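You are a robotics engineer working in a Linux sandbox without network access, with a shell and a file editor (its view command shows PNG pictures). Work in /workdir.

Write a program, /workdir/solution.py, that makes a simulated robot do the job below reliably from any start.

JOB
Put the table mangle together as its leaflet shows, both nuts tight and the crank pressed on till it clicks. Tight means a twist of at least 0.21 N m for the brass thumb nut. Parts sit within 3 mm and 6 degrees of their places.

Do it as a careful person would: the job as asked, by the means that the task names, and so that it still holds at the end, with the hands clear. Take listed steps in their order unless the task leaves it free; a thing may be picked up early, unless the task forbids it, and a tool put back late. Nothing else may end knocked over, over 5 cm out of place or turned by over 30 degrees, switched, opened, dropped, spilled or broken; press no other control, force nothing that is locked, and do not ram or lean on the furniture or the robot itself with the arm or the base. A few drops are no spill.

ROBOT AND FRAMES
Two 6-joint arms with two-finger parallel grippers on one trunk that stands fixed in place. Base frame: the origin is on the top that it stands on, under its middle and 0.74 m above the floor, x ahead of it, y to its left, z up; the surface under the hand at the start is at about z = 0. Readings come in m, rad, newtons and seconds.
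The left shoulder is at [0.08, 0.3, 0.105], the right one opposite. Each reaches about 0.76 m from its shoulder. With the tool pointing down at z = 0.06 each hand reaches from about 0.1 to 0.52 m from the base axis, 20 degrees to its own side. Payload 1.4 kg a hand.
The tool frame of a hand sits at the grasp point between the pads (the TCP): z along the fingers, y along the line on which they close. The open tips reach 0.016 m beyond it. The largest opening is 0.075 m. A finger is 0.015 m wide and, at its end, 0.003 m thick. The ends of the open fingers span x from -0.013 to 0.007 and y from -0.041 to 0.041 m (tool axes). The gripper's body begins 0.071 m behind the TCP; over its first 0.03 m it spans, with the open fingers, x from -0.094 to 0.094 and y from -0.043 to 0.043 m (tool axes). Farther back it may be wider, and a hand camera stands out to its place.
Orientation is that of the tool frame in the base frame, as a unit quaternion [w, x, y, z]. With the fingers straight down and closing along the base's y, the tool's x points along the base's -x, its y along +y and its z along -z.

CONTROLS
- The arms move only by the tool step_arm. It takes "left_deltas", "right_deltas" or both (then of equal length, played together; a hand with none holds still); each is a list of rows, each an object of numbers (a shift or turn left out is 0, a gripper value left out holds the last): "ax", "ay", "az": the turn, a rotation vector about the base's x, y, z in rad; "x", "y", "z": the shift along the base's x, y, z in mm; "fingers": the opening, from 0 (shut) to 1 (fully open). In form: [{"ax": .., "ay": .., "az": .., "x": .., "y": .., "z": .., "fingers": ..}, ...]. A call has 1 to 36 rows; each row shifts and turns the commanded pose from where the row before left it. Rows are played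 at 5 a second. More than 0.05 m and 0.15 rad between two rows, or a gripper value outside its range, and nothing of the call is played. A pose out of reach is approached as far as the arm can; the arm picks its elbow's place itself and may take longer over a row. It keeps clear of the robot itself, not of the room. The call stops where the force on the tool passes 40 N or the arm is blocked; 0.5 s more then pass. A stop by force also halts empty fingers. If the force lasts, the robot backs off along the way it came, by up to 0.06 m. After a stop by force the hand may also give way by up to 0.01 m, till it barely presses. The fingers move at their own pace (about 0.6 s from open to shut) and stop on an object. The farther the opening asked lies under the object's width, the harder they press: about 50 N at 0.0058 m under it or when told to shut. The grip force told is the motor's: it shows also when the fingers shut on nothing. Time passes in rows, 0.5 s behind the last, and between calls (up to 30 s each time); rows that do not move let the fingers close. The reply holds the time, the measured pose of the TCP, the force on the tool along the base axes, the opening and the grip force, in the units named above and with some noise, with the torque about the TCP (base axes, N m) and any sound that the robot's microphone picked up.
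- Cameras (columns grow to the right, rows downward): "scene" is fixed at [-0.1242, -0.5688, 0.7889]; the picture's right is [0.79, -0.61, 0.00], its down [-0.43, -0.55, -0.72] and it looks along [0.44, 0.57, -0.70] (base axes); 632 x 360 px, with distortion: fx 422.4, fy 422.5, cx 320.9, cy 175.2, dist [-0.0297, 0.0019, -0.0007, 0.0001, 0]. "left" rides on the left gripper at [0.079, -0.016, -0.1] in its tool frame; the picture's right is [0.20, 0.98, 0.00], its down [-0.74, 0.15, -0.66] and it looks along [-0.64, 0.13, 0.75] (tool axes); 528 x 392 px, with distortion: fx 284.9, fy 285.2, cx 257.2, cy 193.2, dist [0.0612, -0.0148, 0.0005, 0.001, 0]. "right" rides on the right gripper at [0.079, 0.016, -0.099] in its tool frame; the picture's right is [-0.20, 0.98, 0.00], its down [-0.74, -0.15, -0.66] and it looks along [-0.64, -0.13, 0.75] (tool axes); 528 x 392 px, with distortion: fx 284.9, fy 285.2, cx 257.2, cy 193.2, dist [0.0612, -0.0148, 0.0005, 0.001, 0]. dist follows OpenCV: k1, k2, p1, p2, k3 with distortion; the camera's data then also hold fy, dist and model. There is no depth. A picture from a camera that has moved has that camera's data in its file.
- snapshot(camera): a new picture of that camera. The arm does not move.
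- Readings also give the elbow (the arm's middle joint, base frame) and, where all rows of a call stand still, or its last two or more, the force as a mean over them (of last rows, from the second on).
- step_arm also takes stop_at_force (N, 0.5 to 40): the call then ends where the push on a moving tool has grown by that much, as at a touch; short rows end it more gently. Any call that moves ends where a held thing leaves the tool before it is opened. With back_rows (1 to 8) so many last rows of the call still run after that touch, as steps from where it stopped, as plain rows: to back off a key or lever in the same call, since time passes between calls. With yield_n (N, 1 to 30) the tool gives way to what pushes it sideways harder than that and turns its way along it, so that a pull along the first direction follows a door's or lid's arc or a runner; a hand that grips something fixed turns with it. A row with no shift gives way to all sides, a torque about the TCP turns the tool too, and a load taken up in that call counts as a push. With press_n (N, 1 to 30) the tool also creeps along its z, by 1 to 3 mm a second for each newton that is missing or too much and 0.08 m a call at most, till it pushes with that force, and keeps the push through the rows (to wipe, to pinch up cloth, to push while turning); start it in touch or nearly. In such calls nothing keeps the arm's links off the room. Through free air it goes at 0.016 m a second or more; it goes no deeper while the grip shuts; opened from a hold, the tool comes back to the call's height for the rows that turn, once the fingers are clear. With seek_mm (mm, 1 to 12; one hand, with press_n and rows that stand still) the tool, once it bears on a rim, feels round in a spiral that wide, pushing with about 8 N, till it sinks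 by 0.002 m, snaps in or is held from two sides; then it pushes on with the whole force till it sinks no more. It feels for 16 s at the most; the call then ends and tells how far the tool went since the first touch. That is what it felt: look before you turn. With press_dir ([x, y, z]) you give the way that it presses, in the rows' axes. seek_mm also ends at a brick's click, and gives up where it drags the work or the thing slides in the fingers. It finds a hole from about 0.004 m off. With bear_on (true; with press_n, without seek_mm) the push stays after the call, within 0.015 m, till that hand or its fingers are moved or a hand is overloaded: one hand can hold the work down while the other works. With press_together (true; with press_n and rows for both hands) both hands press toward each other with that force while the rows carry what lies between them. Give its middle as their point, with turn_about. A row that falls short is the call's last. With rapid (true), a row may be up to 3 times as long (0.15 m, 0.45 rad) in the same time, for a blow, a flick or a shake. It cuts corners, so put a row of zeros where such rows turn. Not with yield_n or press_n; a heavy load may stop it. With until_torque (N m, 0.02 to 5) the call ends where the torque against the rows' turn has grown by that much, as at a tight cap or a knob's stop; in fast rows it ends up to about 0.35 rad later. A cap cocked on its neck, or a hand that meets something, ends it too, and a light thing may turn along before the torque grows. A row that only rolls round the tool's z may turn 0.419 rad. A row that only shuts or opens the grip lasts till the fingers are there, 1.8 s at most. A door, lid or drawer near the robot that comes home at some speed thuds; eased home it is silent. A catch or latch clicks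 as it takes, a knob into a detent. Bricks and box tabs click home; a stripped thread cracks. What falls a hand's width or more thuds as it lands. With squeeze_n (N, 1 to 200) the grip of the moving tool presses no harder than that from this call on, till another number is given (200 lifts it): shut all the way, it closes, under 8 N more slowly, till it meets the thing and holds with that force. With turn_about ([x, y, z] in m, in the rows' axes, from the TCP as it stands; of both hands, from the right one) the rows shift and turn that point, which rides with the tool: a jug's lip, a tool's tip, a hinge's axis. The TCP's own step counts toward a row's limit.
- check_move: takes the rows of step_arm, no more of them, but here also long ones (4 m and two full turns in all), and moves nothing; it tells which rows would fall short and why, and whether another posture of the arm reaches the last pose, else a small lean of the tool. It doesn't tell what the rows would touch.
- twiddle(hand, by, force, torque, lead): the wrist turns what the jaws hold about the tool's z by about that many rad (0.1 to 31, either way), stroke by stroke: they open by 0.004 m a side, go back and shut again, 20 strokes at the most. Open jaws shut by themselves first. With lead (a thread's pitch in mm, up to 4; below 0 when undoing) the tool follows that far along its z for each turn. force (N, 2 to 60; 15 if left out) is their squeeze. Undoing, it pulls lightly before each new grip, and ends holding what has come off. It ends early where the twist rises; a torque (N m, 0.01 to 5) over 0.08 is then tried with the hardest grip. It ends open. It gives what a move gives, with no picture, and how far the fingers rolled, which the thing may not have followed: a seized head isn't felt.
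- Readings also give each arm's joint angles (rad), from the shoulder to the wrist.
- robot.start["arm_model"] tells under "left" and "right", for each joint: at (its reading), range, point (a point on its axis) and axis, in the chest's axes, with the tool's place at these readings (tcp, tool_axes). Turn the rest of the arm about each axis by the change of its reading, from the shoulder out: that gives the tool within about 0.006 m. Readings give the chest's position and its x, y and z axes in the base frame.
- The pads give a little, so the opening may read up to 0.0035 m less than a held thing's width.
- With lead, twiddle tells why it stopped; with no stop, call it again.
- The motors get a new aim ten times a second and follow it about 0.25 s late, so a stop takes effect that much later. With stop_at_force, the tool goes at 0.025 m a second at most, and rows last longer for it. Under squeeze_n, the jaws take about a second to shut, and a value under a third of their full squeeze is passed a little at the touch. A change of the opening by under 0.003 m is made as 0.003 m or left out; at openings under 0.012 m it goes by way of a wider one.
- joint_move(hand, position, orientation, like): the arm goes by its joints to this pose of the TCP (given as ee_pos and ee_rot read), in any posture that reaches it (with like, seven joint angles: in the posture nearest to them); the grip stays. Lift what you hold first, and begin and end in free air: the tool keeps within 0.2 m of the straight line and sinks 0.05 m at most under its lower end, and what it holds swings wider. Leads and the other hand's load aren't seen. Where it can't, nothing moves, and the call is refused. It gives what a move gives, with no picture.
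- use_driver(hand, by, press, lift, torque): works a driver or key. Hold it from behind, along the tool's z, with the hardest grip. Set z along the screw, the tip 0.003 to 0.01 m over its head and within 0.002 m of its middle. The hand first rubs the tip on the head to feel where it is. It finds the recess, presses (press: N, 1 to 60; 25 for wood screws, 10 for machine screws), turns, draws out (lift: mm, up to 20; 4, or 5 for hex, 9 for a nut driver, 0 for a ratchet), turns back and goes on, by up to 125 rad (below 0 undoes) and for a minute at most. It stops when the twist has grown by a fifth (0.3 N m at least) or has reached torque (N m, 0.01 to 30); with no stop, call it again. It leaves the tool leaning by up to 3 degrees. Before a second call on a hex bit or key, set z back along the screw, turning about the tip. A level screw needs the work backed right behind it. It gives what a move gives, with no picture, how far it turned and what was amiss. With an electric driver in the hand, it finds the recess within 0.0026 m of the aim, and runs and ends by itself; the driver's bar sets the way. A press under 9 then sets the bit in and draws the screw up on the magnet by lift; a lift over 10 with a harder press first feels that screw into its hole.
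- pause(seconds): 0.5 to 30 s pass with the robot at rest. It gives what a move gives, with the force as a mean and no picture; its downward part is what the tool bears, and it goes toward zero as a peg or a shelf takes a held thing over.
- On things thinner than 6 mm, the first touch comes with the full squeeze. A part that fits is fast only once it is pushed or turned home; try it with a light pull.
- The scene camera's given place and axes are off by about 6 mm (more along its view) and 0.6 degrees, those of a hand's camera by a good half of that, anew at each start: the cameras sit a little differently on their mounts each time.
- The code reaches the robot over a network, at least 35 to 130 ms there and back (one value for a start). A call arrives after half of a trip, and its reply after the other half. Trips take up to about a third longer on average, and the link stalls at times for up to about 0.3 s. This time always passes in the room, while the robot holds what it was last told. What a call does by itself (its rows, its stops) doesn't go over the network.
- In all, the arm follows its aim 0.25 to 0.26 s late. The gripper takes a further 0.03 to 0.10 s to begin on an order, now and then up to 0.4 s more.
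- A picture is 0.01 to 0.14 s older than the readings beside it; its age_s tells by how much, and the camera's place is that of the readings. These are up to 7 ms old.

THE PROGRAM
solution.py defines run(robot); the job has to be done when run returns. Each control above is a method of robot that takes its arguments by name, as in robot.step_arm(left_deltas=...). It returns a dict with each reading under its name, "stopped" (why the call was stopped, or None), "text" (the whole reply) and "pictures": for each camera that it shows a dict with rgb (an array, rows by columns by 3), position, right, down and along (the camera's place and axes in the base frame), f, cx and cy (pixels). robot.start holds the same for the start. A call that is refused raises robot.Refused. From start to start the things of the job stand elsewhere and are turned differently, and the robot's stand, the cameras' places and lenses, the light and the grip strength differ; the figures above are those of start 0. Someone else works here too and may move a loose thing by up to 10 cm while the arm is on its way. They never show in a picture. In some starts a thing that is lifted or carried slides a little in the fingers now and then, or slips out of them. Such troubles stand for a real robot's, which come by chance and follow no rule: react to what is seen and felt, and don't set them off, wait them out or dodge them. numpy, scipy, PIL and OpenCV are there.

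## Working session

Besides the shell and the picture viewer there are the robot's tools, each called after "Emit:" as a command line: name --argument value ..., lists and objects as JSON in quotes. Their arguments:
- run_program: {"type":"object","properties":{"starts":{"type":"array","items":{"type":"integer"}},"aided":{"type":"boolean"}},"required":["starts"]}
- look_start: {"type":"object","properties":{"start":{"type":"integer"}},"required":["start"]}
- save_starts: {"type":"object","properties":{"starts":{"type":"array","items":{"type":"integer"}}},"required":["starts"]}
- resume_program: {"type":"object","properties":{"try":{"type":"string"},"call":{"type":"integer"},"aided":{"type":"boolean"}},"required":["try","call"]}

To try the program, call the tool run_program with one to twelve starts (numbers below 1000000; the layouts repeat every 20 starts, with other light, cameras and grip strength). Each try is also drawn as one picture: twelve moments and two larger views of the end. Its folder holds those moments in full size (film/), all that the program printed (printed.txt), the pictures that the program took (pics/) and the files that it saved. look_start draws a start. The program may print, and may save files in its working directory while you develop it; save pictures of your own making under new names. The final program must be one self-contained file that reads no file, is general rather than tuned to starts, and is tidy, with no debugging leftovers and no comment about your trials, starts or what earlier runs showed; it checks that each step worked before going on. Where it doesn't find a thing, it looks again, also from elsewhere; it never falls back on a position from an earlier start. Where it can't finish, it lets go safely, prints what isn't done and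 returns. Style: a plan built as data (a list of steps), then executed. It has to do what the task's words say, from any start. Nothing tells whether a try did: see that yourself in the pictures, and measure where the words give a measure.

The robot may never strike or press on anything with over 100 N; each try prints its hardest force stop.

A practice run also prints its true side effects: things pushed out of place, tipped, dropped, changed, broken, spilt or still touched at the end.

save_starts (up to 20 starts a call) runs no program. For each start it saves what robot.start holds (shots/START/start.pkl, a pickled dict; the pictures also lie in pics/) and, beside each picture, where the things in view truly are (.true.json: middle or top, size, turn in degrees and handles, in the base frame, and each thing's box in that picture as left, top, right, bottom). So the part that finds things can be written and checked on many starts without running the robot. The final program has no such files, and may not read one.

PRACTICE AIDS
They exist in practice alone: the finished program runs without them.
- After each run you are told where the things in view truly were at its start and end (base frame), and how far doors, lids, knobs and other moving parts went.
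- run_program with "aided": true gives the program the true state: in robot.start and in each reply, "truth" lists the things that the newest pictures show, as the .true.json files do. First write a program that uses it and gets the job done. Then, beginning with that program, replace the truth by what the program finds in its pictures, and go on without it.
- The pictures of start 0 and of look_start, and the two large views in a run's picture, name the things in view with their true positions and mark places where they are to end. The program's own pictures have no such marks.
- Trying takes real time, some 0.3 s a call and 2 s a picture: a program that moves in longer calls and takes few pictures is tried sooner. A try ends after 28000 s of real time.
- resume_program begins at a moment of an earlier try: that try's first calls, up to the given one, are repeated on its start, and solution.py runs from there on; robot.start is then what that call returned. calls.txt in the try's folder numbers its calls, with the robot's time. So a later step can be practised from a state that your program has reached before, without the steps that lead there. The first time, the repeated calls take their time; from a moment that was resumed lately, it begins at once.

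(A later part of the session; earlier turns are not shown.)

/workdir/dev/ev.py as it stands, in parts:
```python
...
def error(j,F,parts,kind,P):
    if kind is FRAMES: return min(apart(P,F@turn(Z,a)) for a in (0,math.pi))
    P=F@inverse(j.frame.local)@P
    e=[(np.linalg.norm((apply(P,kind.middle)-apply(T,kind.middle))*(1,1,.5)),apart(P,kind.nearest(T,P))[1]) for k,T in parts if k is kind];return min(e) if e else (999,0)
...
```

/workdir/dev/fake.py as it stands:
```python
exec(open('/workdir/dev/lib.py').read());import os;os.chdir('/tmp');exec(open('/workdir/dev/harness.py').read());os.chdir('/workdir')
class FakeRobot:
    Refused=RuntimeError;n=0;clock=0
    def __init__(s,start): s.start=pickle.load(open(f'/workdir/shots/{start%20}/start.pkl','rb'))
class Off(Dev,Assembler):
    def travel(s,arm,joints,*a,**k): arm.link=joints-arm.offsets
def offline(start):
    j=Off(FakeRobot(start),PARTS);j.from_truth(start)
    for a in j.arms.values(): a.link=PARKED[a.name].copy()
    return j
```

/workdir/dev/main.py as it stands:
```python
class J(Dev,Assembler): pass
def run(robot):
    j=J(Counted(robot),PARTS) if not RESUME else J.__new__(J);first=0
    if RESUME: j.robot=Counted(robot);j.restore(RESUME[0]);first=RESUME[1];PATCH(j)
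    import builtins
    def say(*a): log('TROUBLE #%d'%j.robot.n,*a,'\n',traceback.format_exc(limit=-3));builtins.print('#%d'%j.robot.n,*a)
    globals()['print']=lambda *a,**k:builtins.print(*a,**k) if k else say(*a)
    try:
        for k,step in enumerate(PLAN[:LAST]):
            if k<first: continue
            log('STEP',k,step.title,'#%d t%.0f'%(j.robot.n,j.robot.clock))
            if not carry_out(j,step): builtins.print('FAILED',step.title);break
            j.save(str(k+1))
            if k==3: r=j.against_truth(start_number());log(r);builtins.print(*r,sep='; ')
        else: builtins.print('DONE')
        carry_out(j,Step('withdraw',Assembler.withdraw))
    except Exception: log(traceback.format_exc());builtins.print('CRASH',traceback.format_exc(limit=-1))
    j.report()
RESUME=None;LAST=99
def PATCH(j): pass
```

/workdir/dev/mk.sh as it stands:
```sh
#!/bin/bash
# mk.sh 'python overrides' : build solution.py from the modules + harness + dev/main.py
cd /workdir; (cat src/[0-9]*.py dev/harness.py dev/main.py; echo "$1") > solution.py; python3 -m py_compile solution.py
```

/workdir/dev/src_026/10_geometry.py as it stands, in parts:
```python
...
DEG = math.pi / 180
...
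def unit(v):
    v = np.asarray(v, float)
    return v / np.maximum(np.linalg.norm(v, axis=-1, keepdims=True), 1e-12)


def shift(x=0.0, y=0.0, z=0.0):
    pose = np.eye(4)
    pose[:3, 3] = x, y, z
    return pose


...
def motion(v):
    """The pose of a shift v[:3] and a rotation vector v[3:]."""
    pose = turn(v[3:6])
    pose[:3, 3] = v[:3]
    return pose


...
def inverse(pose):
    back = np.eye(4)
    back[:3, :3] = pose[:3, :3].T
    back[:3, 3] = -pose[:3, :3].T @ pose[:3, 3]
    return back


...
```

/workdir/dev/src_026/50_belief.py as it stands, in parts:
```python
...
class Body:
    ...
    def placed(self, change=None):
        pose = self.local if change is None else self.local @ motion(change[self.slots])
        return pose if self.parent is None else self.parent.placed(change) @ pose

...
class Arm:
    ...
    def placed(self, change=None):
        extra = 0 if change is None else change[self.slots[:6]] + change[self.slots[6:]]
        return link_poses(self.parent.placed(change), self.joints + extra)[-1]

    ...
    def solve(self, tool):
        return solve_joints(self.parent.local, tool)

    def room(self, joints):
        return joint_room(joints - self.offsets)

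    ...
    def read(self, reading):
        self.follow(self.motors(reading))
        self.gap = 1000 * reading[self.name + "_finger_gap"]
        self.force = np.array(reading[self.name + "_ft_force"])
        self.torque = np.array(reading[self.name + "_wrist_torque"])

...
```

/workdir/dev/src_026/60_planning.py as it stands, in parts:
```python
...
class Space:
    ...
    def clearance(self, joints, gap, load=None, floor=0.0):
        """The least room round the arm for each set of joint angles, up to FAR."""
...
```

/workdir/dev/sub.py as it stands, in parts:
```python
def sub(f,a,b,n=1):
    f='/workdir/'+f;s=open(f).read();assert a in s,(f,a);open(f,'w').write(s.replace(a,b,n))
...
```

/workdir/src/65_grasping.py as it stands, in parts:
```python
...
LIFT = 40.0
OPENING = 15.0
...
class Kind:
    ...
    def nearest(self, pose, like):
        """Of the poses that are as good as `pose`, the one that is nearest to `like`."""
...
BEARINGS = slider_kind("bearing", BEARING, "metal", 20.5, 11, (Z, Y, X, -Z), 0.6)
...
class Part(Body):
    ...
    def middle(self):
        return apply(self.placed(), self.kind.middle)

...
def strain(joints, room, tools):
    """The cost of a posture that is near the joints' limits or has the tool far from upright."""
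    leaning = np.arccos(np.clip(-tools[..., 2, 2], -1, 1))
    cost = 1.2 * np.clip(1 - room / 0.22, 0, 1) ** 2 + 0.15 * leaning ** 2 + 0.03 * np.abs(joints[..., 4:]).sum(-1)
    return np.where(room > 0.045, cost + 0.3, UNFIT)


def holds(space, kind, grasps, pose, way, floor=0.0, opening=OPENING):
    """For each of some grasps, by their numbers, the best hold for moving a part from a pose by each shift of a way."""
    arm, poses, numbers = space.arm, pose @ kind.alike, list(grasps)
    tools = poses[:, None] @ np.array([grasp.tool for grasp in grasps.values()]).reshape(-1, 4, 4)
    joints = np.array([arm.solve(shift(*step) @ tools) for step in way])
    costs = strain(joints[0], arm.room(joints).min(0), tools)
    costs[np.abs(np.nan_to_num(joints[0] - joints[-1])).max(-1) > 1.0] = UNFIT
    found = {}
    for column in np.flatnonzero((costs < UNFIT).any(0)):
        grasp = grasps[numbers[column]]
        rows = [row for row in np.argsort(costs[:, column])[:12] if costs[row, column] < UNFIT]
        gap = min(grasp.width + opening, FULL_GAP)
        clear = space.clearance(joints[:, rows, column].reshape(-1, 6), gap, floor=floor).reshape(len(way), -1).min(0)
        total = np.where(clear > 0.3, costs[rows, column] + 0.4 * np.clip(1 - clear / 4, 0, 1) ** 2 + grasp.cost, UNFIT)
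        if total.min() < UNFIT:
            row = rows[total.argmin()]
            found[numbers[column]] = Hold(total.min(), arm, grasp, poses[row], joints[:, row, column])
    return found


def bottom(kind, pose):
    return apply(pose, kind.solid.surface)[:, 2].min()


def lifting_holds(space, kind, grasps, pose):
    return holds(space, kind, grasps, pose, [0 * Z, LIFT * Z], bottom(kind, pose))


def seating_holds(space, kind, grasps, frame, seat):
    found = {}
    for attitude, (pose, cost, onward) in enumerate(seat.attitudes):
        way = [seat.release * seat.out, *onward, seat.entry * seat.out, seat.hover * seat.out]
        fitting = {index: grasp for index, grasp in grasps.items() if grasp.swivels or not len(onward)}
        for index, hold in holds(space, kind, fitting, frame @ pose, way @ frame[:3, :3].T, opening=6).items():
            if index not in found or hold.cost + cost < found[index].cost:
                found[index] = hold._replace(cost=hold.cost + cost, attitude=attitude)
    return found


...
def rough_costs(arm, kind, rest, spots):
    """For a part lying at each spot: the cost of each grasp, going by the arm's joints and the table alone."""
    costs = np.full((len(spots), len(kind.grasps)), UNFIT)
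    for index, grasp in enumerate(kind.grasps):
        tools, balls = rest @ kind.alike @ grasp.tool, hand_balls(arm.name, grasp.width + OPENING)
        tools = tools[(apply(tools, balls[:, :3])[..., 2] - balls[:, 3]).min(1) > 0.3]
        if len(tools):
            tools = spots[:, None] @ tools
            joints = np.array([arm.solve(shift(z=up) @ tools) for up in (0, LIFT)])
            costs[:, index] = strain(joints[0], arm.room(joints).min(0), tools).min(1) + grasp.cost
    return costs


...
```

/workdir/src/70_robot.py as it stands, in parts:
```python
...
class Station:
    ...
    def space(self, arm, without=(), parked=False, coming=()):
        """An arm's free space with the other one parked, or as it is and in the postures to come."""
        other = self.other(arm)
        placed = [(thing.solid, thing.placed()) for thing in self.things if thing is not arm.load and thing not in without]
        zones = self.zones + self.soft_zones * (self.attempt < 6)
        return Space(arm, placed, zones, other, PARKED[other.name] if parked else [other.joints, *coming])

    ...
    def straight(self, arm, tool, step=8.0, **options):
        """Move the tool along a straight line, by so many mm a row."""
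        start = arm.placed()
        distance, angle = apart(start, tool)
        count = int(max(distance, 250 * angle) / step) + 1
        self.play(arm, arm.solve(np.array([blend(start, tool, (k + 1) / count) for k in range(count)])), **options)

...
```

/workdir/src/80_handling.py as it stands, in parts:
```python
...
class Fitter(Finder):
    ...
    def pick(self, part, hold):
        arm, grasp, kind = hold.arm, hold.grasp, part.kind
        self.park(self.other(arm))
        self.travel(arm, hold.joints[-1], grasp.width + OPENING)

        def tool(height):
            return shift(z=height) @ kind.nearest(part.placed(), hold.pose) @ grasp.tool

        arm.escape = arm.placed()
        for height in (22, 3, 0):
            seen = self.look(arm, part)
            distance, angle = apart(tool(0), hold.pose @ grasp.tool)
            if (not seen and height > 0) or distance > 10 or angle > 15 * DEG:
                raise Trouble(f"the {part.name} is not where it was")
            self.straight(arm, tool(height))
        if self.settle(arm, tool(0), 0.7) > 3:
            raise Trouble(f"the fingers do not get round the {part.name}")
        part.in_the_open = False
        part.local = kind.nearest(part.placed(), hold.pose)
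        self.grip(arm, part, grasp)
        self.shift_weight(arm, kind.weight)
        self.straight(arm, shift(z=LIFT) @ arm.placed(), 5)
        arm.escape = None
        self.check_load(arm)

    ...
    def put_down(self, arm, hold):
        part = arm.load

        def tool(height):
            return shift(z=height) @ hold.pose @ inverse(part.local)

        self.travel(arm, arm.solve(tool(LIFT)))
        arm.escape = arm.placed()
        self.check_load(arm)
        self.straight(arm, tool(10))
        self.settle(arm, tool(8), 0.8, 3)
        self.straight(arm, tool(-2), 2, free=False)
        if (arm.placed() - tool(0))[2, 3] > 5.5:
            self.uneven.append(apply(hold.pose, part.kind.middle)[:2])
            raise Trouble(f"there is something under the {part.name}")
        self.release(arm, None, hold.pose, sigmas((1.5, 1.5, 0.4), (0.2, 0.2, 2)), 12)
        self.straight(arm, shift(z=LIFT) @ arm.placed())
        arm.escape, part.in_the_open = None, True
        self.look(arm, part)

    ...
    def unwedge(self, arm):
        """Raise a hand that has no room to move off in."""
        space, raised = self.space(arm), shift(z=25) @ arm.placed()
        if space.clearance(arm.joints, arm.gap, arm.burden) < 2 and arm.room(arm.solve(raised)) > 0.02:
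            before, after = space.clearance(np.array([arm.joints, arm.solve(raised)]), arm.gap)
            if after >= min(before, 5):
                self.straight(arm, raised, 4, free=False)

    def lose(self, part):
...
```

```bash
cd /workdir && cat dev/truth.py && ls /tmp/*.py 2>/dev/null | tail -20; ls -t /tmp/*.py | head -3 | xargs tail -n 40
```

```text
NAMES={'bronze bearing':BEARINGS,'pressure block':BLOCKS,'coil spring':SPRINGS,'brass thumb nut':NUTS,'wooden roller':WOOD_ROLLERS,'rubber roller':RUBBER_ROLLERS,'top beam':BEAMS,'feed board':BOARDS,'mangle crank':CRANKS}
def true_pose(t):
    x,y,z=np.array(t['centre'])*1e3;a=t['yaw']*DEG;n=t['name'];z0=t['foot_top_z'][0]*1e3
    if n=='wooden roller': return shift(x,y,z)@turn(Z,a)
    if n=='rubber roller': return shift(x,y,z)@turn(Z,a)@shift(0,11,0)
    if n=='mangle crank': return shift(x,y,z)@turn(Z,a+DEG)@shift(-31,38,0)
    if n=='feed board': return shift(x,y,z0)@turn(Z,a-90*DEG)
    return shift(x,y,z0)@turn(Z,a+90*DEG)
def layout(s):
    T={}
    for f in glob.glob(f'/workdir/shots/{s%20}/pics/*.true.json'):
        for t in json.load(open(f))['things']: T[t['name'],tuple(t['centre'])]=t
    T=list(T.values())
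    return true_pose([t for t in T if t['name']=='mangle frame'][0]),[(NAMES[t['name']],true_pose(t)) for t in T if t['name'] in NAMES]
/tmp/a.py
/tmp/cf.py
/tmp/e.py
/tmp/ed.py
/tmp/final.py
/tmp/g.py
/tmp/scenes.py
/tmp/t.py
/tmp/t1.py
/tmp/t2.py
/tmp/t3.py
/tmp/t4.py
/tmp/t5.py
/tmp/t6.py
/tmp/t7.py
/tmp/wb.py
==> /tmp/t.py <==
exec(open('/workdir/dev/fake.py').read())
G=dict(enumerate(BEARINGS.grasps))
for s in (6,15):
    j=offline(s);arm=j.arms['right'];C=j.belief.covariance
    idx=np.r_[arm.parent.slots,arm.slots[:6]];Cs=C[np.ix_(idx,idx)];base=arm.parent.local.copy()
    bs=sorted([p for p in j.parts if p.kind is BEARINGS],key=lambda p:np.linalg.norm(p.middle[:2]-(60,-300)));part=bs[0];j.things.remove(bs[1])
    for r in range(30):
        v=np.random.default_rng(r).multivariate_normal(np.zeros(12),Cs);arm.parent.local=base@motion(v[:6]);arm.error[:6]=v[6:]
        j.attempt=6;sp=j.space(arm,(part,),parked=True)
        if lifting_holds(sp,BEARINGS,G,part.placed()): continue
        rows=[]
        for gi,g in G.items():
            for P in part.placed()@BEARINGS.alike:
                q=np.array([arm.solve(shift(z=d)@P@g.tool) for d in (0,20,LIFT)]);rm=arm.room(q)
                if rm.min()>0: rows.append((min(rm.min()*100-4.5,sp.clearance(q,g.width+15,floor=0).min()),g.width,int(np.degrees(np.arccos(-(P@g.tool)[2,2]))),rm.round(2),sp.clearance(q,g.width+15).round(1),leeway(arm,q,g.width+15).round(1)))
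        print(s,'base',v[:3].round(0),'off',(v[6:]/DEG).round(1))
        for r in sorted(rows,key=lambda r:-r[0])[:4:2]: print('        ',*r[1:])

==> /tmp/e.py <==
        kind, poses, costs = part.kind, [], []
        for rest, spots in self.roller_places(kind) if kind in ROLLERS else self.flat_places(part, space):
            spots = spots[cdist(spots[:, :2, 3], [(np.inf, np.inf), *self.uneven]).min(1) > 30]
            poses += list(spots @ rest)
            detours = np.linalg.norm(spots[:, :3, 3] - part.middle, axis=1, keepdims=True) / 3000
            costs.append(detours + np.hstack([rough_costs(arm, kind, rest, spots) for arm in self.arms.values()]))
        return poses, np.vstack(costs)

    def roller_places(self, kind):
        free = [pose @ shift(z=-22) for pose in self.cradles() if not self.clashes(kind, pose)]
        yield kind.rests[0], np.reshape(free, (-1, 4, 4))

    def flat_places(self, part, space):
        """For each way that a part can lie: level poses on the table, the roller rest or the frame with room for it."""
        kind, frame, rest = part.kind, self.frame.placed(), self.rest.placed()
        points = [point for point in self.ground.spots() if np.linalg.norm(point - frame[:3, 3]) < 520]
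        points += [apply(frame, BASE_TOP * Z), *(apply(rest, (0, y, 6)) for y in (-60, 0, 60) if self.rest in self.things)]
        upright = part.parent is None and kind.rests[0][2, :3] @ part.placed()[2, :3] > 0.9
        for lie in kind.rests[:1 if upright else 3]:
            spots = np.array([shift(*point) @ turn(Z, angle) for point in points for angle in kind.headings(lie, 22.5)])
            load = apply(spots @ lie, kind.load)
            free = space.tree.query(load + 22 * Z, distance_upper_bound=30)[0].min(1) > 18
            if kind.size > 50:
                free &= (self.ground.flat_at(load) | (spots[:, 2, 3:] > 1)).all(1)
            yield lie, spots[free]
        if kind is BOARDS and self.rest in self.things:
            spots = np.array([rest @ turn(Z, end) @ shift(side * CRADLE_X, -RAMP_Y) for end in (0, math.pi) for side in BOTH])
            yield from [(RAMP @ turn(Z, angle), spots) for angle in (0, math.pi)]

''')
sub('src/80_handling.py','''self.uneven.append(apply(hold.pose, part.kind.middle))''','''self.uneven.append(apply(hold.pose, part.kind.middle)[:2])''')
sub('src/80_handling.py','''RETREAT = shift(z=-45)
''','''RETREAT = shift(z=-45)
# A feed board with one end on the roller rest's lugs leaves room for a hand that comes in low.
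RAMP, RAMP_Y = shift(z=22.7) @ turn(X, -9.6 * DEG), 40.3
''')
sub('src/80_handling.py','''        handy = {index: grasp for index, grasp in enumerate(kind.grasps) if part.in_the_open or not grasp.swivels}
''','''        hemmed = [grasp._replace(cost=grasp.cost + 2.5 * grasp.swivels) for grasp in kind.grasps]
        handy = dict(enumerate(kind.grasps if part.in_the_open else hemmed))
''')

==> /tmp/scenes.py <==
from PIL import Image
import numpy as np,glob
ims=[np.array(Image.open(glob.glob(f'/workdir/shots/{s}/pics/*scene.png')[0]).convert('RGB').resize((474,270))) for s in range(20)]
Image.fromarray(np.vstack([np.hstack(ims[r*4:r*4+4]) for r in range(5)])).save('/workdir/v/a.png')
```

```bash
cd /workdir && export OMP_NUM_THREADS=1 && cat > /tmp/t.py <<'EOF'
exec(open('/workdir/dev/fake.py').read())
G=dict(enumerate(BEARINGS.grasps))
for s in (6,14,15):
    j=offline(s);arm=j.arms['right'];C=j.belief.covariance
    idx=np.r_[arm.parent.slots,arm.slots[:6]];Cs=C[np.ix_(idx,idx)];base=arm.parent.local.copy()
    bs=sorted([p for p in j.parts if p.kind is BEARINGS],key=lambda p:np.linalg.norm(p.middle[:2]-(60,-300)));part=bs[0];j.things.remove(bs[1])
    res=[]
    for r in range(60):
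        v=np.random.default_rng(r).multivariate_normal(np.zeros(12),Cs);arm.parent.local=base@motion(v[:6]);arm.error[:6]=v[6:]
        j.attempt=6;sp=j.space(arm,(part,),parked=True)
        P=part.placed();away=unit((P-arm.parent.local)[:3,3]*(1,1,0))
        ways=[[0*Z,40*Z],[0*Z,22*Z],[0*Z,40*Z+20*away],[0*Z,25*Z+25*away],[0*Z]]
        res.append([len(holds(sp,BEARINGS,G,P,w,bottom(BEARINGS,P)))>0 for w in ways])
    print(s,part.middle,np.mean(res,0))
EOF
python3 /tmp/t.py
```

```text
6 [ 154.   -276.     12.89] [0.85 0.9  0.98 0.98 0.98]
14 [ 154.   -305.     12.89] [0.78 0.85 0.98 0.98 0.98]
15 [ 148.   -294.     12.89] [0.88 0.95 0.98 0.98 0.98]
```

```bash
cd /workdir && export OMP_NUM_THREADS=1 && cat dev/sub.py && cat > /tmp/e.py <<'EOF'
exec(open('/workdir/dev/sub.py').read())
sub('src/65_grasping.py','''def holds(space, kind, grasps, pose, way, floor=0.0, opening=OPENING):
    """For each of some grasps, by their numbers, the best hold for moving a part from a pose by each shift of a way."""
''','''def raised(arm, tools, height):
    """Tool poses lifted by a height; close to the arm's foot they also draw back, to keep clear of it."""
    span = np.linalg.norm((tools - arm.parent.local)[..., :2, 3], axis=-1, keepdims=True)
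    lifted = shift(z=height) @ tools
    lifted[..., :2, 3] -= height * np.clip((170 - span) / 60, 0, 1) * tools[..., :2, 2]
    return lifted


def holds(space, kind, grasps, pose, way, floor=0.0, opening=OPENING):
    """For each of some grasps, by their numbers, the best hold on a part; way(tool) lists the poses to go through."""
''')
sub('src/65_grasping.py','''    joints = np.array([arm.solve(shift(*step) @ tools) for step in way])
    costs = strain(''','''    joints = arm.solve(np.array(way(tools)))
    costs = strain(''')
sub('src/65_grasping.py','''.reshape(len(way), -1).min(0)''','''.reshape(len(joints), -1).min(0)''')
sub('src/65_grasping.py','''    return holds(space, kind, grasps, pose, [0 * Z, LIFT * Z], bottom(kind, pose))
''','''    return holds(space, kind, grasps, pose, lambda tools: [tools, raised(space.arm, tools, LIFT)], bottom(kind, pose))
''')
sub('src/65_grasping.py','''        way = [seat.release * seat.out, *onward, seat.entry * seat.out, seat.hover * seat.out]
        fitting = {index: grasp for index, grasp in grasps.items() if grasp.swivels or not len(onward)}
        for index, hold in holds(space, kind, fitting, frame @ pose, way @ frame[:3, :3].T, opening=6).items():
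''','''        steps = [seat.release * seat.out, *onward, seat.entry * seat.out, seat.hover * seat.out] @ frame[:3, :3].T
        fitting = {index: grasp for index, grasp in grasps.items() if grasp.swivels or not len(onward)}
        best = holds(space, kind, fitting, frame @ pose, lambda tools: [shift(*step) @ tools for step in steps], opening=6)
        for index, hold in best.items():
''')
sub('src/65_grasping.py','''            joints = np.array([arm.solve(shift(z=up) @ tools) for up in (0, LIFT)])
''','''            joints = arm.solve(np.array([tools, raised(arm, tools, LIFT)]))
''')
sub('src/80_handling.py','''            return shift(z=height) @ kind.nearest(part.placed(), hold.pose) @ grasp.tool
''','''            return raised(arm, kind.nearest(part.placed(), hold.pose) @ grasp.tool, height)
''')
sub('src/80_handling.py','''        self.straight(arm, shift(z=LIFT) @ arm.placed(), 5)
''','''        self.straight(arm, raised(arm, arm.placed(), LIFT), 5)
''')
sub('src/80_handling.py','''            return shift(z=height) @ hold.pose @ inverse(part.local)
''','''            return raised(arm, hold.pose @ inverse(part.local), height)
''')
sub('src/80_handling.py','''        self.straight(arm, shift(z=LIFT) @ arm.placed())
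''','''        self.straight(arm, raised(arm, arm.placed(), LIFT))
''')
sub('src/80_handling.py','''        space, raised = self.space(arm), shift(z=25) @ arm.placed()
        if space.clearance(arm.joints, arm.gap, arm.burden) < 2 and arm.room(arm.solve(raised)) > 0.02:
            before, after = space.clearance(np.array([arm.joints, arm.solve(raised)]), arm.gap)
            if after >= min(before, 5):
                self.straight(arm, raised, 4, free=False)
''','''        space, above = self.space(arm), raised(arm, arm.placed(), 25)
        if space.clearance(arm.joints, arm.gap, arm.burden) < 2 and arm.room(arm.solve(above)) > 0.02:
            before, after = space.clearance(np.array([arm.joints, arm.solve(above)]), arm.gap)
            if after >= min(before, 5):
                self.straight(arm, above, 4, free=False)
''')
EOF
python3 /tmp/e.py && grep -n "raised" src/*.py && cat > /tmp/t.py <<'EOF'
exec(open('/workdir/dev/fake.py').read())
G=dict(enumerate(BEARINGS.grasps))
for s in (6,14,15):
    j=offline(s);arm=j.arms['right'];C=j.belief.covariance
    idx=np.r_[arm.parent.slots,arm.slots[:6]];Cs=C[np.ix_(idx,idx)];base=arm.parent.local.copy()
    bs=sorted([p for p in j.parts if p.kind is BEARINGS],key=lambda p:np.linalg.norm(p.middle[:2]-(60,-300)));part=bs[0];j.things.remove(bs[1])
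    res=[]
    for r in range(100):
        v=np.random.default_rng(r).multivariate_normal(np.zeros(12),Cs);arm.parent.local=base@motion(v[:6]);arm.error[:6]=v[6:]
        j.attempt=6;sp=j.space(arm,(part,),parked=True)
        res.append(len(lifting_holds(sp,BEARINGS,G,part.placed())))
        if not res[-1]: print(v[:3].round(0),(v[6:]/DEG).round(1))
    print(s,part.middle,np.mean(np.array(res)>0),np.percentile(res,[5,25,50]))
EOF
python3 /tmp/t.py
```

```text
def sub(f,a,b,n=1):
    f='/workdir/'+f;s=open(f).read();assert a in s,(f,a);open(f,'w').write(s.replace(a,b,n))
def between(f,a,b,new):
    f='/workdir/'+f;s=open(f).read();i=s.index(a);j=s.index(b,i+1) if b else len(s);open(f,'w').write(s[:i]+new+s[j:])
src/65_grasping.py:194:def raised(arm, tools, height):
src/65_grasping.py:227:    return holds(space, kind, grasps, pose, lambda tools: [tools, raised(space.arm, tools, LIFT)], bottom(kind, pose))
src/65_grasping.py:254:            joints = arm.solve(np.array([tools, raised(arm, tools, LIFT)]))
src/80_handling.py:41:            return raised(arm, kind.nearest(part.placed(), hold.pose) @ grasp.tool, height)
src/80_handling.py:56:        self.straight(arm, raised(arm, arm.placed(), LIFT), 5)
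src/80_handling.py:216:            return raised(arm, hold.pose @ inverse(part.local), height)
src/80_handling.py:228:        self.straight(arm, raised(arm, arm.placed(), LIFT))
src/80_handling.py:358:        space, above = self.space(arm), raised(arm, arm.placed(), 25)
[18. 19. -8.] [-1.3  0.3  0.3  5.4  1.3  3.1]
[24.  7.  5.] [ 0.2  0.9  0.5  3.7  1.6 -5.3]
6 [ 154.   -276.     12.89] 0.98 [ 2.  6. 14.]
[18. 19. -8.] [-1.3  0.3  0.3  5.4  1.3  3.1]
[16.  2. 11.] [-0.2  0.3  1.1  1.   0.3  3.2]
[24.  7.  5.] [ 0.2  0.9  0.5  3.7  1.6 -5.3]
14 [ 154.   -305.     12.89] 0.97 [2. 2. 8.]
[18. 19. -8.] [-1.3  0.3  0.3  5.4  1.3  3.1]
[16.  2. 11.] [-0.2  0.3  1.1  1.   0.3  3.2]
[24.  7.  5.] [ 0.2  0.9  0.5  3.7  1.6 -5.3]
15 [ 148.   -294.     12.89] 0.97 [2. 6. 8.]
```

```bash
cd /workdir && cat src/75_finding.py
```

```text
# ----------------------------------------------------------------------------
# Finding parts
# ----------------------------------------------------------------------------

UNKNOWN = 0.3
LEVELS = (PILLAR_TOP + 10, SHELF_TOP + 8, BASE_TOP, 6.0)
LOOKALIKES = {BEARINGS: NUTS, NUTS: BEARINGS, WOOD_ROLLERS: BOARDS, BOARDS: WOOD_ROLLERS}
CONVINCING, LESS_CLEAR = 0.9, {FRAMES: 0.7, RUBBER_ROLLERS: 0.72, CRANKS: 0.75}
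Sighting = namedtuple("Sighting", "worth kind pose")
Picture = namedtuple("Picture", "shot camera others")


def leaflet_zone(frame):
    """The space behind and to the left of the frame where the leaflet leans on its stand."""
    outline = ((85, 0), (175, 300), (400, 0), (400, 300))
    return Hull([(frame[0, 3] + x, frame[1, 3] + y, z) for x, z in outline for y in (200, 750)], "")


def within_reach(points):
    spans = [np.linalg.norm(points[..., :2] - arm_base(hand)[:2, 3], axis=-1) for hand in SIDE]
    nearest = np.minimum(*spans)
    return (nearest > 55) & (nearest < 620) & (points[..., 0] > 15) & (points[..., 0] < 620)


@lru_cache(maxsize=None)
def probes(kind, rest):
    """Points on a lying part that show its colour, and points in the air just round it."""
    solid, pose, generator = kind.solid, kind.rests[rest], np.random.default_rng(0)
    coloured = [piece.distance(solid.surface) for piece in solid.pieces if piece.colour not in ("steel", "hole", "handle")]
    inside = generator.choice(solid.surface[np.min(coloured, 0) < 0.1], 90)
    gap = np.clip(0.12 * kind.size, 5, 14)
    cloud = generator.uniform(solid.corners.min(0) - 2 * gap, solid.corners.max(0) + 2 * gap, (20000, 3))
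    halo = cloud[(np.abs(solid.distance(cloud) - gap) < 0.3 * gap) & (apply(pose, cloud)[:, 2] > 0)]
    return apply(pose, inside), apply(pose, generator.choice(halo, 130))


def match_colour(picture, evidence, kind, rest, seeds):
    """The pose near some seeds in which a lying part best fills a patch of colour; also how full and how clearly."""
    generator, (inside, halo) = np.random.default_rng(0), probes(kind, rest)
    x, y, z = np.vstack([inside, halo]).T
    scatter = np.array([0.12 * kind.size, 0.12 * kind.size, 0, 0.3])
    places = np.c_[generator.choice(seeds, 600), generator.uniform(-math.pi, math.pi, 600)]
    places += scatter * generator.normal(size=places.shape)
    for _ in range(6):
        cos, sin = np.cos(places[:, 3:]), np.sin(places[:, 3:])
        points = places[:, None, :3] + np.stack([cos * x - sin * y, sin * x + cos * y, 0 * cos + z], -1)
        values = sample(evidence, picture.shot.project(apply(inverse(picture.camera), points)))
        full = values[:, :len(inside)].mean(1)
        contrast = full - values[:, len(inside):].mean(1)
        order = np.argsort(-contrast - 0.3 * full)[:12]
        best, scatter = places[order], 0.6 * scatter
        places = np.vstack([best, np.repeat(best, 15, 0) + scatter * generator.normal(size=(180, 4))])
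    return shift(*best[0, :3]) @ turn(Z, best[0, 3]) @ kind.rests[rest], full[order[0]], contrast[order[0]]


def match_edges(picture, kind, rest, point):
    """The two unlike poses round a point in which a lying part's edges best go with the picture's grain."""
    shot, back, matches = picture.shot, inverse(picture.camera), []
    steps = np.arange(-20, 20, 1.2 * np.linalg.norm(apply(back, point)) / shot.focal[0])
    moves = np.stack(np.meshgrid(steps, steps, [0]), -1).reshape(-1, 3)
    for angle in kind.headings(kind.rests[rest], 10):
        pose = shift(*point) @ turn(Z, angle) @ kind.rests[rest]
        edges = visible_edges(shot, kind.solid, back @ pose, most=60)
        if len(edges.points) > FEW_EDGES:
            x, y = edges.normals.T
            grain = sample(shot.grain, shot.project(apply(back @ pose, edges.points) + (moves @ back[:3, :3].T)[:, None]))
            scores = (grain * np.c_[x * x - y * y, 2 * x * y]).sum(2).mean(1)
            matches.append((scores.max(), shift(*moves[scores.argmax()]) @ pose))
    poses = [pose for score, pose in sorted(matches, key=lambda match: -match[0]) if score > 0.17]
    return poses[:1] + [pose for pose in poses if apart(pose, kind.nearest(poses[0], pose))[1] > 25 * DEG][:1]


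def slant(kind):
    """The covariance, round a level pose, of a part that may lean on something."""
    return Part(kind).wobble(np.r_[3, 3, 3, 1.2 / np.sqrt(kind.solid.spans)])


def credit(picture, kind, pose, fit):
    """The share of a part's edges that a fit has found, lessened where little of the part shows."""
    seen = apply(inverse(picture.camera) @ pose, kind.load)
    shown = (picture.shot.shows(seen) & unblocked(picture.others, seen)).mean()
    share = fit.weakest + 0.05 if kind.size < 50 else fit.support
    return share * min(1.0, fit.count / (25 + kind.size / 3), shown / (0.8 if kind.size < 250 else 0.6))


def try_level(picture, kind, pose):
    """Fit a lying part to the edges near a guess; returns the share of its edges found and the better pose."""
    (shot, camera, others), middle = picture, shift(*apply(pose, kind.middle))
    tilt, rise = (2.5, 7) if kind is FRAMES else (0.7, min(2.5, kind.size / 60))
    sigma = sigmas((2 + kind.size / 40, 2 + kind.size / 40, rise), (tilt, tilt, 2 + 200 / kind.size))

    def moved(values):
        return middle @ motion(values) @ inverse(middle) @ pose

    fit = fit_edges(shot, lambda v: [(kind.solid, inverse(camera) @ moved(v))], np.diag(sigma ** 2), others)
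    ray = middle[:3, 3] + fit.values[:3] - camera[:3, 3]
    better = moved(np.r_[fit.values[:3] - ray * fit.values[2] / min(ray[2], -60), 0, 0, fit.values[5]])
    return credit(picture, kind, better, fit), better


def try_leaning(picture, kind, pose):
    """The same for a part that may lean on something."""
    fit = best_fit(picture.shot, kind.solid, inverse(picture.camera) @ pose, slant(kind), picture.others, 0.65)
    better = pose @ motion(fit.values)
    return credit(picture, kind, better, fit), better


def try_both_ways(attempt, picture, kind, pose):
    """The same for a part that may also lie the other way round; in doubt it faces as it is to be fitted."""
    support, better = attempt(picture, kind, pose)
    pivot = shift(*(kind.solid.pieces[0].corners.mean(0) if kind in ROLLERS else kind.middle))
    twin = better @ pivot @ turn(pose[2, :3], math.pi) @ inverse(pivot)
    if apart(kind.nearest(twin, better), better)[1] < 0.3:
        return support, better
    return max([attempt(picture, kind, each) for each in (better, twin)], key=lambda tried: tried[0] + 0.02 * tried[1][0, 0])


def try_all_round(pictures, kind, pose):
    """The same for several pictures, which correct the pose one after the other."""
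    noise = Part(kind).wobble(sigmas(1.2, 0.6))
    doubt, credits = 0.2 * slant(kind) + 3 * noise, []
    for picture in pictures * 2:
        seen = inverse(picture.camera) @ pose
        fit = fit_edges(picture.shot, lambda v: [(kind.solid, seen @ motion(v))], doubt + noise, picture.others)
        pose, doubt = pose @ motion(fit.values), np.linalg.inv(np.linalg.inv(doubt + noise) + 0.1 * fit.information)
        credits.append(credit(picture, kind, pose, fit))
    return np.mean(credits[len(pictures):]), pose


class Finder(Station):
    """Looks the table over for parts whose places are not known."""

    def __init__(self, robot, kinds):
        super().__init__(robot, kinds)
        self.ground = Ground(Shot(robot.start["pictures"]["scene"], 1.0))
        self.rest = Body("roller rest", REST, np.eye(4))
        self.finds, self.mirages, self.unseen = {}, [], np.ones(Ground.cells.shape[:2])
        self.leads = {part.kind: 0 * self.unseen for part in (self.frame, *self.parts)}

    def lead(self, kind, point, scatter, weight):
        """Note a reason to look for a kind of part round a point."""
        self.leads[kind] = np.maximum(self.leads.get(kind, 0), weight * nearness(point, scatter))

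    def miss(self, part):
        """A part is not where it was thought to be, though probably not far from there."""
        self.things = [thing for thing in self.things if thing is not part]
        self.unseen = np.maximum(self.unseen, nearness(part.middle, 90).clip(0.1))
        self.lead(part.kind, part.middle, 70, 6)
        part.in_the_open, part.upset = False, True

    def evidence(self, shot, colour, known):
        """How much each pixel speaks for a new thing of a colour, given the colours of the known things in view."""
        masked = (known != "") & ~np.isin(known, list({"green", "wood"} - {colour}))
        masked = cv2.dilate(cv2.resize(masked.astype(np.uint8), shot.size, interpolation=cv2.INTER_NEAREST), np.ones((7, 7)))
        return np.where((masked > 0) | (shot.margin < 3), np.float32(UNKNOWN), shot.mask(colour))

    def floor_under(self, kind, eye, ray):
        """The height of what a part that shows along a ray would lie on."""
        for level in LEVELS if kind.size < 100 else ():
            point = eye + ray * (level + kind.size / 3 - eye[2]) / ray[2]
            below = np.array([*point[:2], level - 0.3])
            if level < eye[2] and any(thing.solid.distance(apply(inverse(thing.placed()), below)) < 0 for thing in self.things):
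                return level
        if kind in ROLLERS and self.rest not in self.things:
            return CRADLE_Z - 22
        return 0.0 if kind is FRAMES else 2.0

    def patches(self, picture, evidence, kind, near):
        """For each patch of colour that suits a kind of part in size: where its pixels would lie on the table."""
        solid = cv2.morphologyEx((evidence > 0.5).astype(np.uint8), cv2.MORPH_OPEN, np.ones((3, 3)))
        count, labels = cv2.connectedComponents(cv2.dilate(solid, np.ones((3, 3))))
        (shot, camera, _), extents = picture, np.sort(kind.solid.extents)
        eye, height = camera[:3, 3], 22 if kind is BLOCKS else min(extents[0] / 2, 22)
        for label in range(1, count):
            pixels = np.argwhere((labels == label) & (solid > 0))[:, ::-1]
            rays = shot.rays(pixels[::len(pixels) // 200 + 1]) @ camera[:3, :3].T
            rays = rays[rays[:, 2] < -0.3]
            if not len(rays):
                continue
            floor = self.floor_under(kind, eye, rays.mean(0))
            seeds = eye + rays * (floor + height - eye[2]) / rays[:, 2:]
            seeds[:, 2] = floor
            seeds = seeds[near(seeds) & (self.zones[0].distance(seeds + 20 * Z) > -10)]
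            distance = np.linalg.norm(seeds.mean(0) - eye) if len(seeds) else np.inf
            share = len(pixels) * (distance / shot.focal[0]) ** 2 / (extents[1] * extents[2])
            if distance < 800 and kind.colour in ("metal", "red") and 0.2 < share < 3:
                self.lead(kind, seeds.mean(0), 35, 12)
            if distance < (520 if kind.size < 100 else 800) and 0.08 < share < 8:
                yield seeds

    def guesses(self, picture, evidence, kind, seeds, upset):
        """Poses in which a kind of part would explain a patch, each with a bonus; only an upset part lies anyhow."""
        rests = range(len(kind.rests) if upset or kind is CRANKS else 1)
        if kind is BLOCKS:
            for rest in rests:
                yield from [(pose, 0.24 if rest else 0.36) for pose in match_edges(picture, kind, rest, seeds.mean(0))]
            return
        matches = [match_colour(picture, evidence, kind, rest, seeds) for rest in rests]
        for rest, (pose, full, contrast) in enumerate(matches):
            self.matched(kind, rest, pose, full, contrast)
            if full > 0.5 and contrast > max(0.15, 0.7 * max(match[2] for match in matches)):
                point = (pose @ inverse(kind.rests[rest]))[:3, 3]
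                for guess in [pose, *(match_edges(picture, kind, rest, point) if kind is BEARINGS else ())]:
                    yield guess, 0.5 * contrast + 0.06 * (rest == 0)

    def cradles(self):
        """The poses that a roller can have on the rest."""
        return [self.rest.placed() @ shift(side * CRADLE_X, 0, CRADLE_Z) for side in BOTH if self.rest in self.things]

    def clashes(self, kind, pose):
        """Would a part in this pose lie within the table or a known thing?"""
        points = apply(pose, kind.load)
        depths = [thing.solid.distance(apply(inverse(thing.placed()), points)) for thing in self.things if thing is not self.rest]
        return any((depth < 0).mean() > 0.2 for depth in (points[:, 2] + 3, *depths))

    def refuted(self, kind, pose):
        """Has a closer look failed to show such a part here?"""
        return any(other is kind and np.linalg.norm(apply(pose, kind.middle) - point) < 15 for other, point in self.mirages)

    def picture(self, arm, shot, without=None):
        return Picture(shot, arm.camera.placed(), self.in_sight(arm, without))

    def candidates(self, picture, kind, near, expected=(), upset=False):
        """The poses that a picture allows for a kind of part, rated."""
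        shot, _, others = picture
        grid = np.stack(np.meshgrid(np.arange(2, shot.size[0], 4), np.arange(2, shot.size[1], 4)), -1)
        known = cast_all(others, shot.rays(grid.reshape(-1, 2)))[1].reshape(grid.shape[:2])
        evidence = self.evidence(shot, kind.colour, known)
        guesses = [guess for seeds in self.patches(picture, evidence, kind, near)
                   for guess in self.guesses(picture, evidence, kind, seeds, upset)]
        guesses += [(pose, 0.42) for pose in self.cradles() if kind in ROLLERS and near(pose[:3, 3])]
        for pose, bonus in guesses + [(pose, 0.43) for pose in expected]:
            for attempt in (try_level, try_leaning) if not self.clashes(kind, pose) else ():
                support, better = try_both_ways(attempt, picture, kind, pose)
                self.tried(kind, better, support, bonus)
                if support > FRAME_FIT:
                    yield Sighting(support + bonus + 0.08 * upset - 0.15 * self.refuted(kind, better), kind, better)
                if not upset or bonus < 0.15 or (kind is BLOCKS and support < 0.3):
                    break

    def sightings(self, picture, parts, near=within_reach, expected=()):
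        """The poses in which a picture shows some parts, best first; a part that looks alike may win instead."""
        kinds, found = [part.kind for part in parts], []
        for kind in dict.fromkeys([*kinds, *(LOOKALIKES.get(kind, kind) for kind in kinds)]):
            upset = any(part.upset for part in parts if part.kind is kind)
            for sighting in self.candidates(picture, kind, near, expected if kind in kinds else (), upset):
                if sighting.worth > LESS_CLEAR.get(kind, CONVINCING):
                    found.append(sighting)
                elif sighting.worth > 0.72 and not self.refuted(kind, sighting.pose):
                    self.lead(kind, apply(sighting.pose, kind.middle), 35, 12)
        chosen = []
        for sighting in sorted(found, key=lambda sighting: -sighting.worth):
            points = apply(sighting.pose, sighting.kind.load)
            gaps = [other.kind.solid.distance(apply(inverse(other.pose), points)) for other in chosen]
            if all(gap.min() > -1.5 and (gap < 0.7).mean() < 0.3 for gap in gaps):
                chosen.append(sighting)
        return [sighting for sighting in chosen if sighting.kind in kinds]

    def agreed_poses(self, pictures, part, near):
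        """The pose of an upset part that several pictures agree on best, if there is one."""
        kind, tried = part.kind, []
        for picture in pictures:
            found = sorted(self.candidates(picture, kind, near, [part.placed()], True), key=lambda sighting: -sighting.worth)
            tried += [try_all_round(pictures, kind, sighting.pose) for sighting in found[:5]]
        for support, pose in tried: self.tried(kind, pose, support, -1)
        tried.sort(key=lambda each: -each[0])
        return [pose for support, pose in tried if support > FRAME_FIT and not self.clashes(kind, pose)][:1]

    def find_rest(self, arm, shot):
        """Make out the rest under the rubber roller, with the wooden one beside it."""
        for roller in [thing.placed() for thing in self.things if thing.solid is RUBBER_ROLLER]:
            guesses = [shift(*roller[:2, 3]) @ turn(Z, heading(roller) + angle) @ shift(-CRADLE_X) for angle in (0, math.pi)]
            support, pose = max((try_level(self.picture(arm, shot), LADEN_RESTS, guess) for guess in guesses),
                                key=lambda tried: tried[0])
            self.tried(LADEN_RESTS, pose, support, 0)
            if support > REST_FIT:
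                self.rest.local = pose
                self.things.append(self.rest)

    def adopt(self, arm, shot, part, pose):
        """Take a sighting for a part, if measuring it bears that out."""
        sigma = sigmas((15, 15, 0.05), (0.02, 0.02, 4)) if part is self.frame else sigmas((3, 3, 2.2), (0.4, 0.4, 3))
        self.suppose(part, None, pose, sigma)
        self.belief.widen(part, 0.02 * part.upset * slant(part.kind))
        if self.measure(arm, shot, part):
            self.things.append(part)
            self.finds[part] = part.middle
            self.belief.widen(part, 0.04 * part.straying())

    def chances(self, parts):
        """Where some missing parts may yet be: on what is not bare table, by leads and near parts of their size."""
        if self.frame in parts:
            return self.unseen * nearness(400 * X, 170)
        weights = np.where(self.ground.bare, 0.12, 1.0) * nearness(self.frame.middle, 380)
        for thing in self.things:
            weights[thing.solid.distance(apply(inverse(thing.placed()), Ground.cells)) < 25] *= 0.2
        for small in {part.kind.size < 100 for part in parts}:
            company = [nearness(point, 120) for part, point in self.finds.items() if (part.kind.size < 100) == small]
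            weights += 1.5 * np.max([0 * weights, *company], 0) * np.where(self.ground.bare, 0.3, 1.0)
        return self.unseen * (weights + sum(self.leads[kind] for kind in {part.kind for part in parts}))

    def scan(self, weights, reach):
        """Take a camera to where it sees the most of the weighted cells, and note them as seen; returns its arm."""
        cells = Ground.cells.reshape(-1, 3) + 10 * Z
        points = DICE.choice(cells, 300, p=weights.ravel() / weights.sum())
        spans = cdist(points, points)
        heavy = (spans < 0.25 * reach).sum(1).argmax()
        arm = self.nearer_arm(points[heavy] + DICE.normal(0, 130, 3))
        targets = [points[heavy], *DICE.choice(points[spans[heavy] < 0.4 * reach], 4)]
        joints = np.vstack([viewpoints(arm, target, (0.6 * reach, 0.8 * reach)) for target in targets])

        def quality(rays):
            distance = np.linalg.norm(rays, axis=-1)
            return np.clip((rays[..., 2] / distance - 0.4) / 0.3, 0, 1) / (1 + (distance / reach) ** 6)

        def worth(_, eyes, shown):
            return 12 * (shown * quality(eyes[:, None] - points)).mean(1)

        self.park(self.other(arm))
        self.take_view(arm, DICE.permutation(joints)[:1500], points, worth, self.things)
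        camera = arm.camera.placed()
        seen = apply(inverse(camera), cells)
        shown = unhidden(arm.name, seen) & unblocked(self.in_sight(arm), seen)
        spared = np.where(np.linalg.norm(cells - points[heavy], axis=1) < 0.25 * reach, 0.8, 1.0)
        self.unseen *= (spared * (1 - 0.8 * shown * quality(camera[:3, 3] - cells))).reshape(weights.shape)
        return arm

    def nearer_arm(self, point):
        return self.arms["left" if point[1] > 0 else "right"]

    def search(self, parts, views, reach=420.0):
        """Look from one place after another till the parts are found; tells whether all of them were."""
        for _ in range(views):
            weights = self.chances([part for part in parts if part not in self.things])
            arm = self.scan(weights * within_reach(Ground.cells) * (self.zones[0].distance(Ground.cells) > 0), reach)
            shot = self.snapshot(arm)
            if self.frame in self.things:
                self.measure(arm, shot, self.frame)
            for first in (True, False):
                missing = [part for part in parts if part not in self.things and (part.kind is RUBBER_ROLLERS) == first]
                for sighting in self.sightings(self.picture(arm, shot), missing) if missing else ():
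                    for part in [part for part in missing if part.kind is sighting.kind and part not in self.things][:1]:
                        self.adopt(arm, shot, part, sighting.pose)
                if first and self.rest not in self.things:
                    self.find_rest(arm, shot)
            if all(part in self.things for part in parts):
                return True
        return False

    def fold_arms(self):
        """Raise the hands up and back from wherever they are; find how the cameras sit and where the laundry lies."""
        for arm in self.arms.values():
            if arm.placed()[2, 3] < STUD_TOP + 60:
                lifts = arm.joints + np.array([(0, -0.2, -0.1, 0, 0, 0), (0, -0.45, -0.1, -0.1, 0, 0)])
                self.play(arm, joint_path(arm, arm.joints, [*lifts, PARKED[arm.name]]))
            self.calibrate_camera(arm)
        replies = (self.robot.start, self.robot.snapshot(camera="scene"))
        self.soft_zones = [laundry_zone([Shot(reply["pictures"]["scene"], 1.0) for reply in replies])]

    def find_frame(self):
        """Look for the frame from high above the near part of the table."""
        self.zones = [box((500, 900), (-900, 900), (0, 400), ""), box((220, 900), (-900, 900), (60, STUD_TOP + 20), "")]
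        if not self.search([self.frame], 14, reach=600):
            raise Trouble("the frame is not to be seen")
        if math.cos(heading(self.frame.local)) < 0:
            self.suppose(self.frame, None, self.frame.local @ turn(Z, math.pi), sigmas((10, 10, 0.05), (0.02, 0.02, 2)))
        self.zones, self.finds, self.unseen = [leaflet_zone(self.frame.local)], {}, np.ones_like(self.unseen)

    def survey(self):
        self.search(self.parts, 16)

    def close_look(self, part, taken):
        """A picture of a part from above, in a posture unlike those taken before; also the arm that took it."""
        nearer = self.nearer_arm(part.middle)
        for arm in (nearer, self.other(nearer)):
            self.park(self.other(arm))
            if self.view(arm, part, taken[arm.name], overhead=True):
                break
        taken[arm.name].append(arm.joints)
        shot = self.snapshot(arm)
        self.measure(arm, shot, self.frame)
        return self.picture(arm, shot, part), arm

    def locate(self, part):
        """Make sure from close by where and how a loose part lies, and search for it if it is gone."""
        taken = {hand: [] for hand in SIDE}

        def near(points):
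            return np.linalg.norm(points - middle, axis=-1) < (30 + part.kind.size / 2 if part.upset else 150)

        for _ in range(5):
            sought = part not in self.things
            if sought and not self.search([part], 14 if part.upset else 8):
                part.upset = True
                break
            middle = part.middle
            pictures, arms = zip(*[self.close_look(part, taken) for _ in range(3 if part.upset else 1)])
            self.things.remove(part)
            if part.upset:
                poses = self.agreed_poses(pictures, part, near)
            else:
                poses = [sighting.pose for sighting in self.sightings(pictures[0], [part], near, [part.placed()])]
            if poses:
                self.adopt(arms[-1], pictures[-1].shot, part, poses[0])
            if part not in self.things:
                self.mirages.append((part.kind, middle))
                self.finds.pop(part, None)
                if not sought:
                    self.miss(part)
            elif np.linalg.norm(part.middle - middle) < 20:
                return
            else:
                part.in_the_open = False
        del self.mirages[:-4]
        raise Trouble(f"the {part.name} is not to be found")
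```

```bash
cd /workdir && export OMP_NUM_THREADS=1 && timeout 560 python3 dev/feas.py '[6,12,14,15,26,34,35]' 2>&1 | grep -v "^$" | awk '{print}' | grep -E "NO|bR|bL|fB|Error|Trace" ; dev/mk.sh '' && cp solution.py dev/sol_027.py && cp -r src dev/src_027
```

```text
 6 bR    0.5s 1.6 RL [(150, -210, 0)] w15 pick 23/0.21 seat 38/0.29 att 0
 6 bL    0.6s 1.4 RL [(170, -120, 0)] w15 pick 0/0.42 seat 22/0.28 att 0
 6 fB    1.4s 2.6 LR [(288, 76, 22)] w12 pick 5/0.20 seat 65/0.24 att 6
12 bR    0.2s 0.7 R [] w15 pick 30/0.46 seat 30/0.36 att 0
12 fB    5.2s 2.8 LRL [(262, 70, 6), (301, 49, 22)] w12 pick 5/0.50 seat 60/0.23 att 4
14 bR    0.4s 1.5 RL [(190, -260, 0)] w15 pick 15/0.24 seat 38/0.26 att 0
14 bL    0.3s 1.4 RL [(170, -180, 0)] w15 pick 0/0.43 seat 22/0.32 att 0
14 fB    2.8s 2.2 LL [(258, 70, 6)] w12 pick 5/0.31 seat 40/0.17 att 2
15 bR    0.4s 1.9 RL [(200, -270, 0)] w15 pick 15/0.26 seat 38/0.35 att 0
15 bL    0.3s 1.4 RL [(180, -190, 0)] w15 pick 15/0.27 seat 22/0.28 att 0
15 fB    2.1s 2.9 LR [(284, 45, 22)] w12 pick 5/0.21 seat 65/0.29 att 6
26 bR    0.5s 1.7 RL [(150, -210, 0)] w15 pick 30/0.17 seat 38/0.29 att 0
26 bL    0.5s 1.4 RL [(170, -120, 0)] w15 pick 0/0.43 seat 22/0.31 att 0
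26 fB    1.3s 2.7 LR [(288, 76, 22)] w12 pick 5/0.23 seat 65/0.23 att 6
34 bR    0.4s 1.6 RL [(190, -260, 0)] w15 pick 15/0.24 seat 38/0.26 att 0
34 bL    0.3s 1.4 RL [(170, -180, 0)] w15 pick 0/0.42 seat 22/0.28 att 0
34 fB    2.8s 2.4 LL [(258, 70, 6)] w12 pick 0/0.36 seat 40/0.13 att 2
35 bR    0.3s 1.9 RL [(200, -270, 0)] w15 pick 15/0.25 seat 38/0.36 att 0
35 bL    0.3s 1.4 RL [(180, -190, 0)] w15 pick 15/0.26 seat 22/0.27 att 0
35 fB    3.0s 3.0 LRR [(251, 151, 6), (208, 49, 22)] w12 pick 0/0.38 seat 65/0.28 att 6
```

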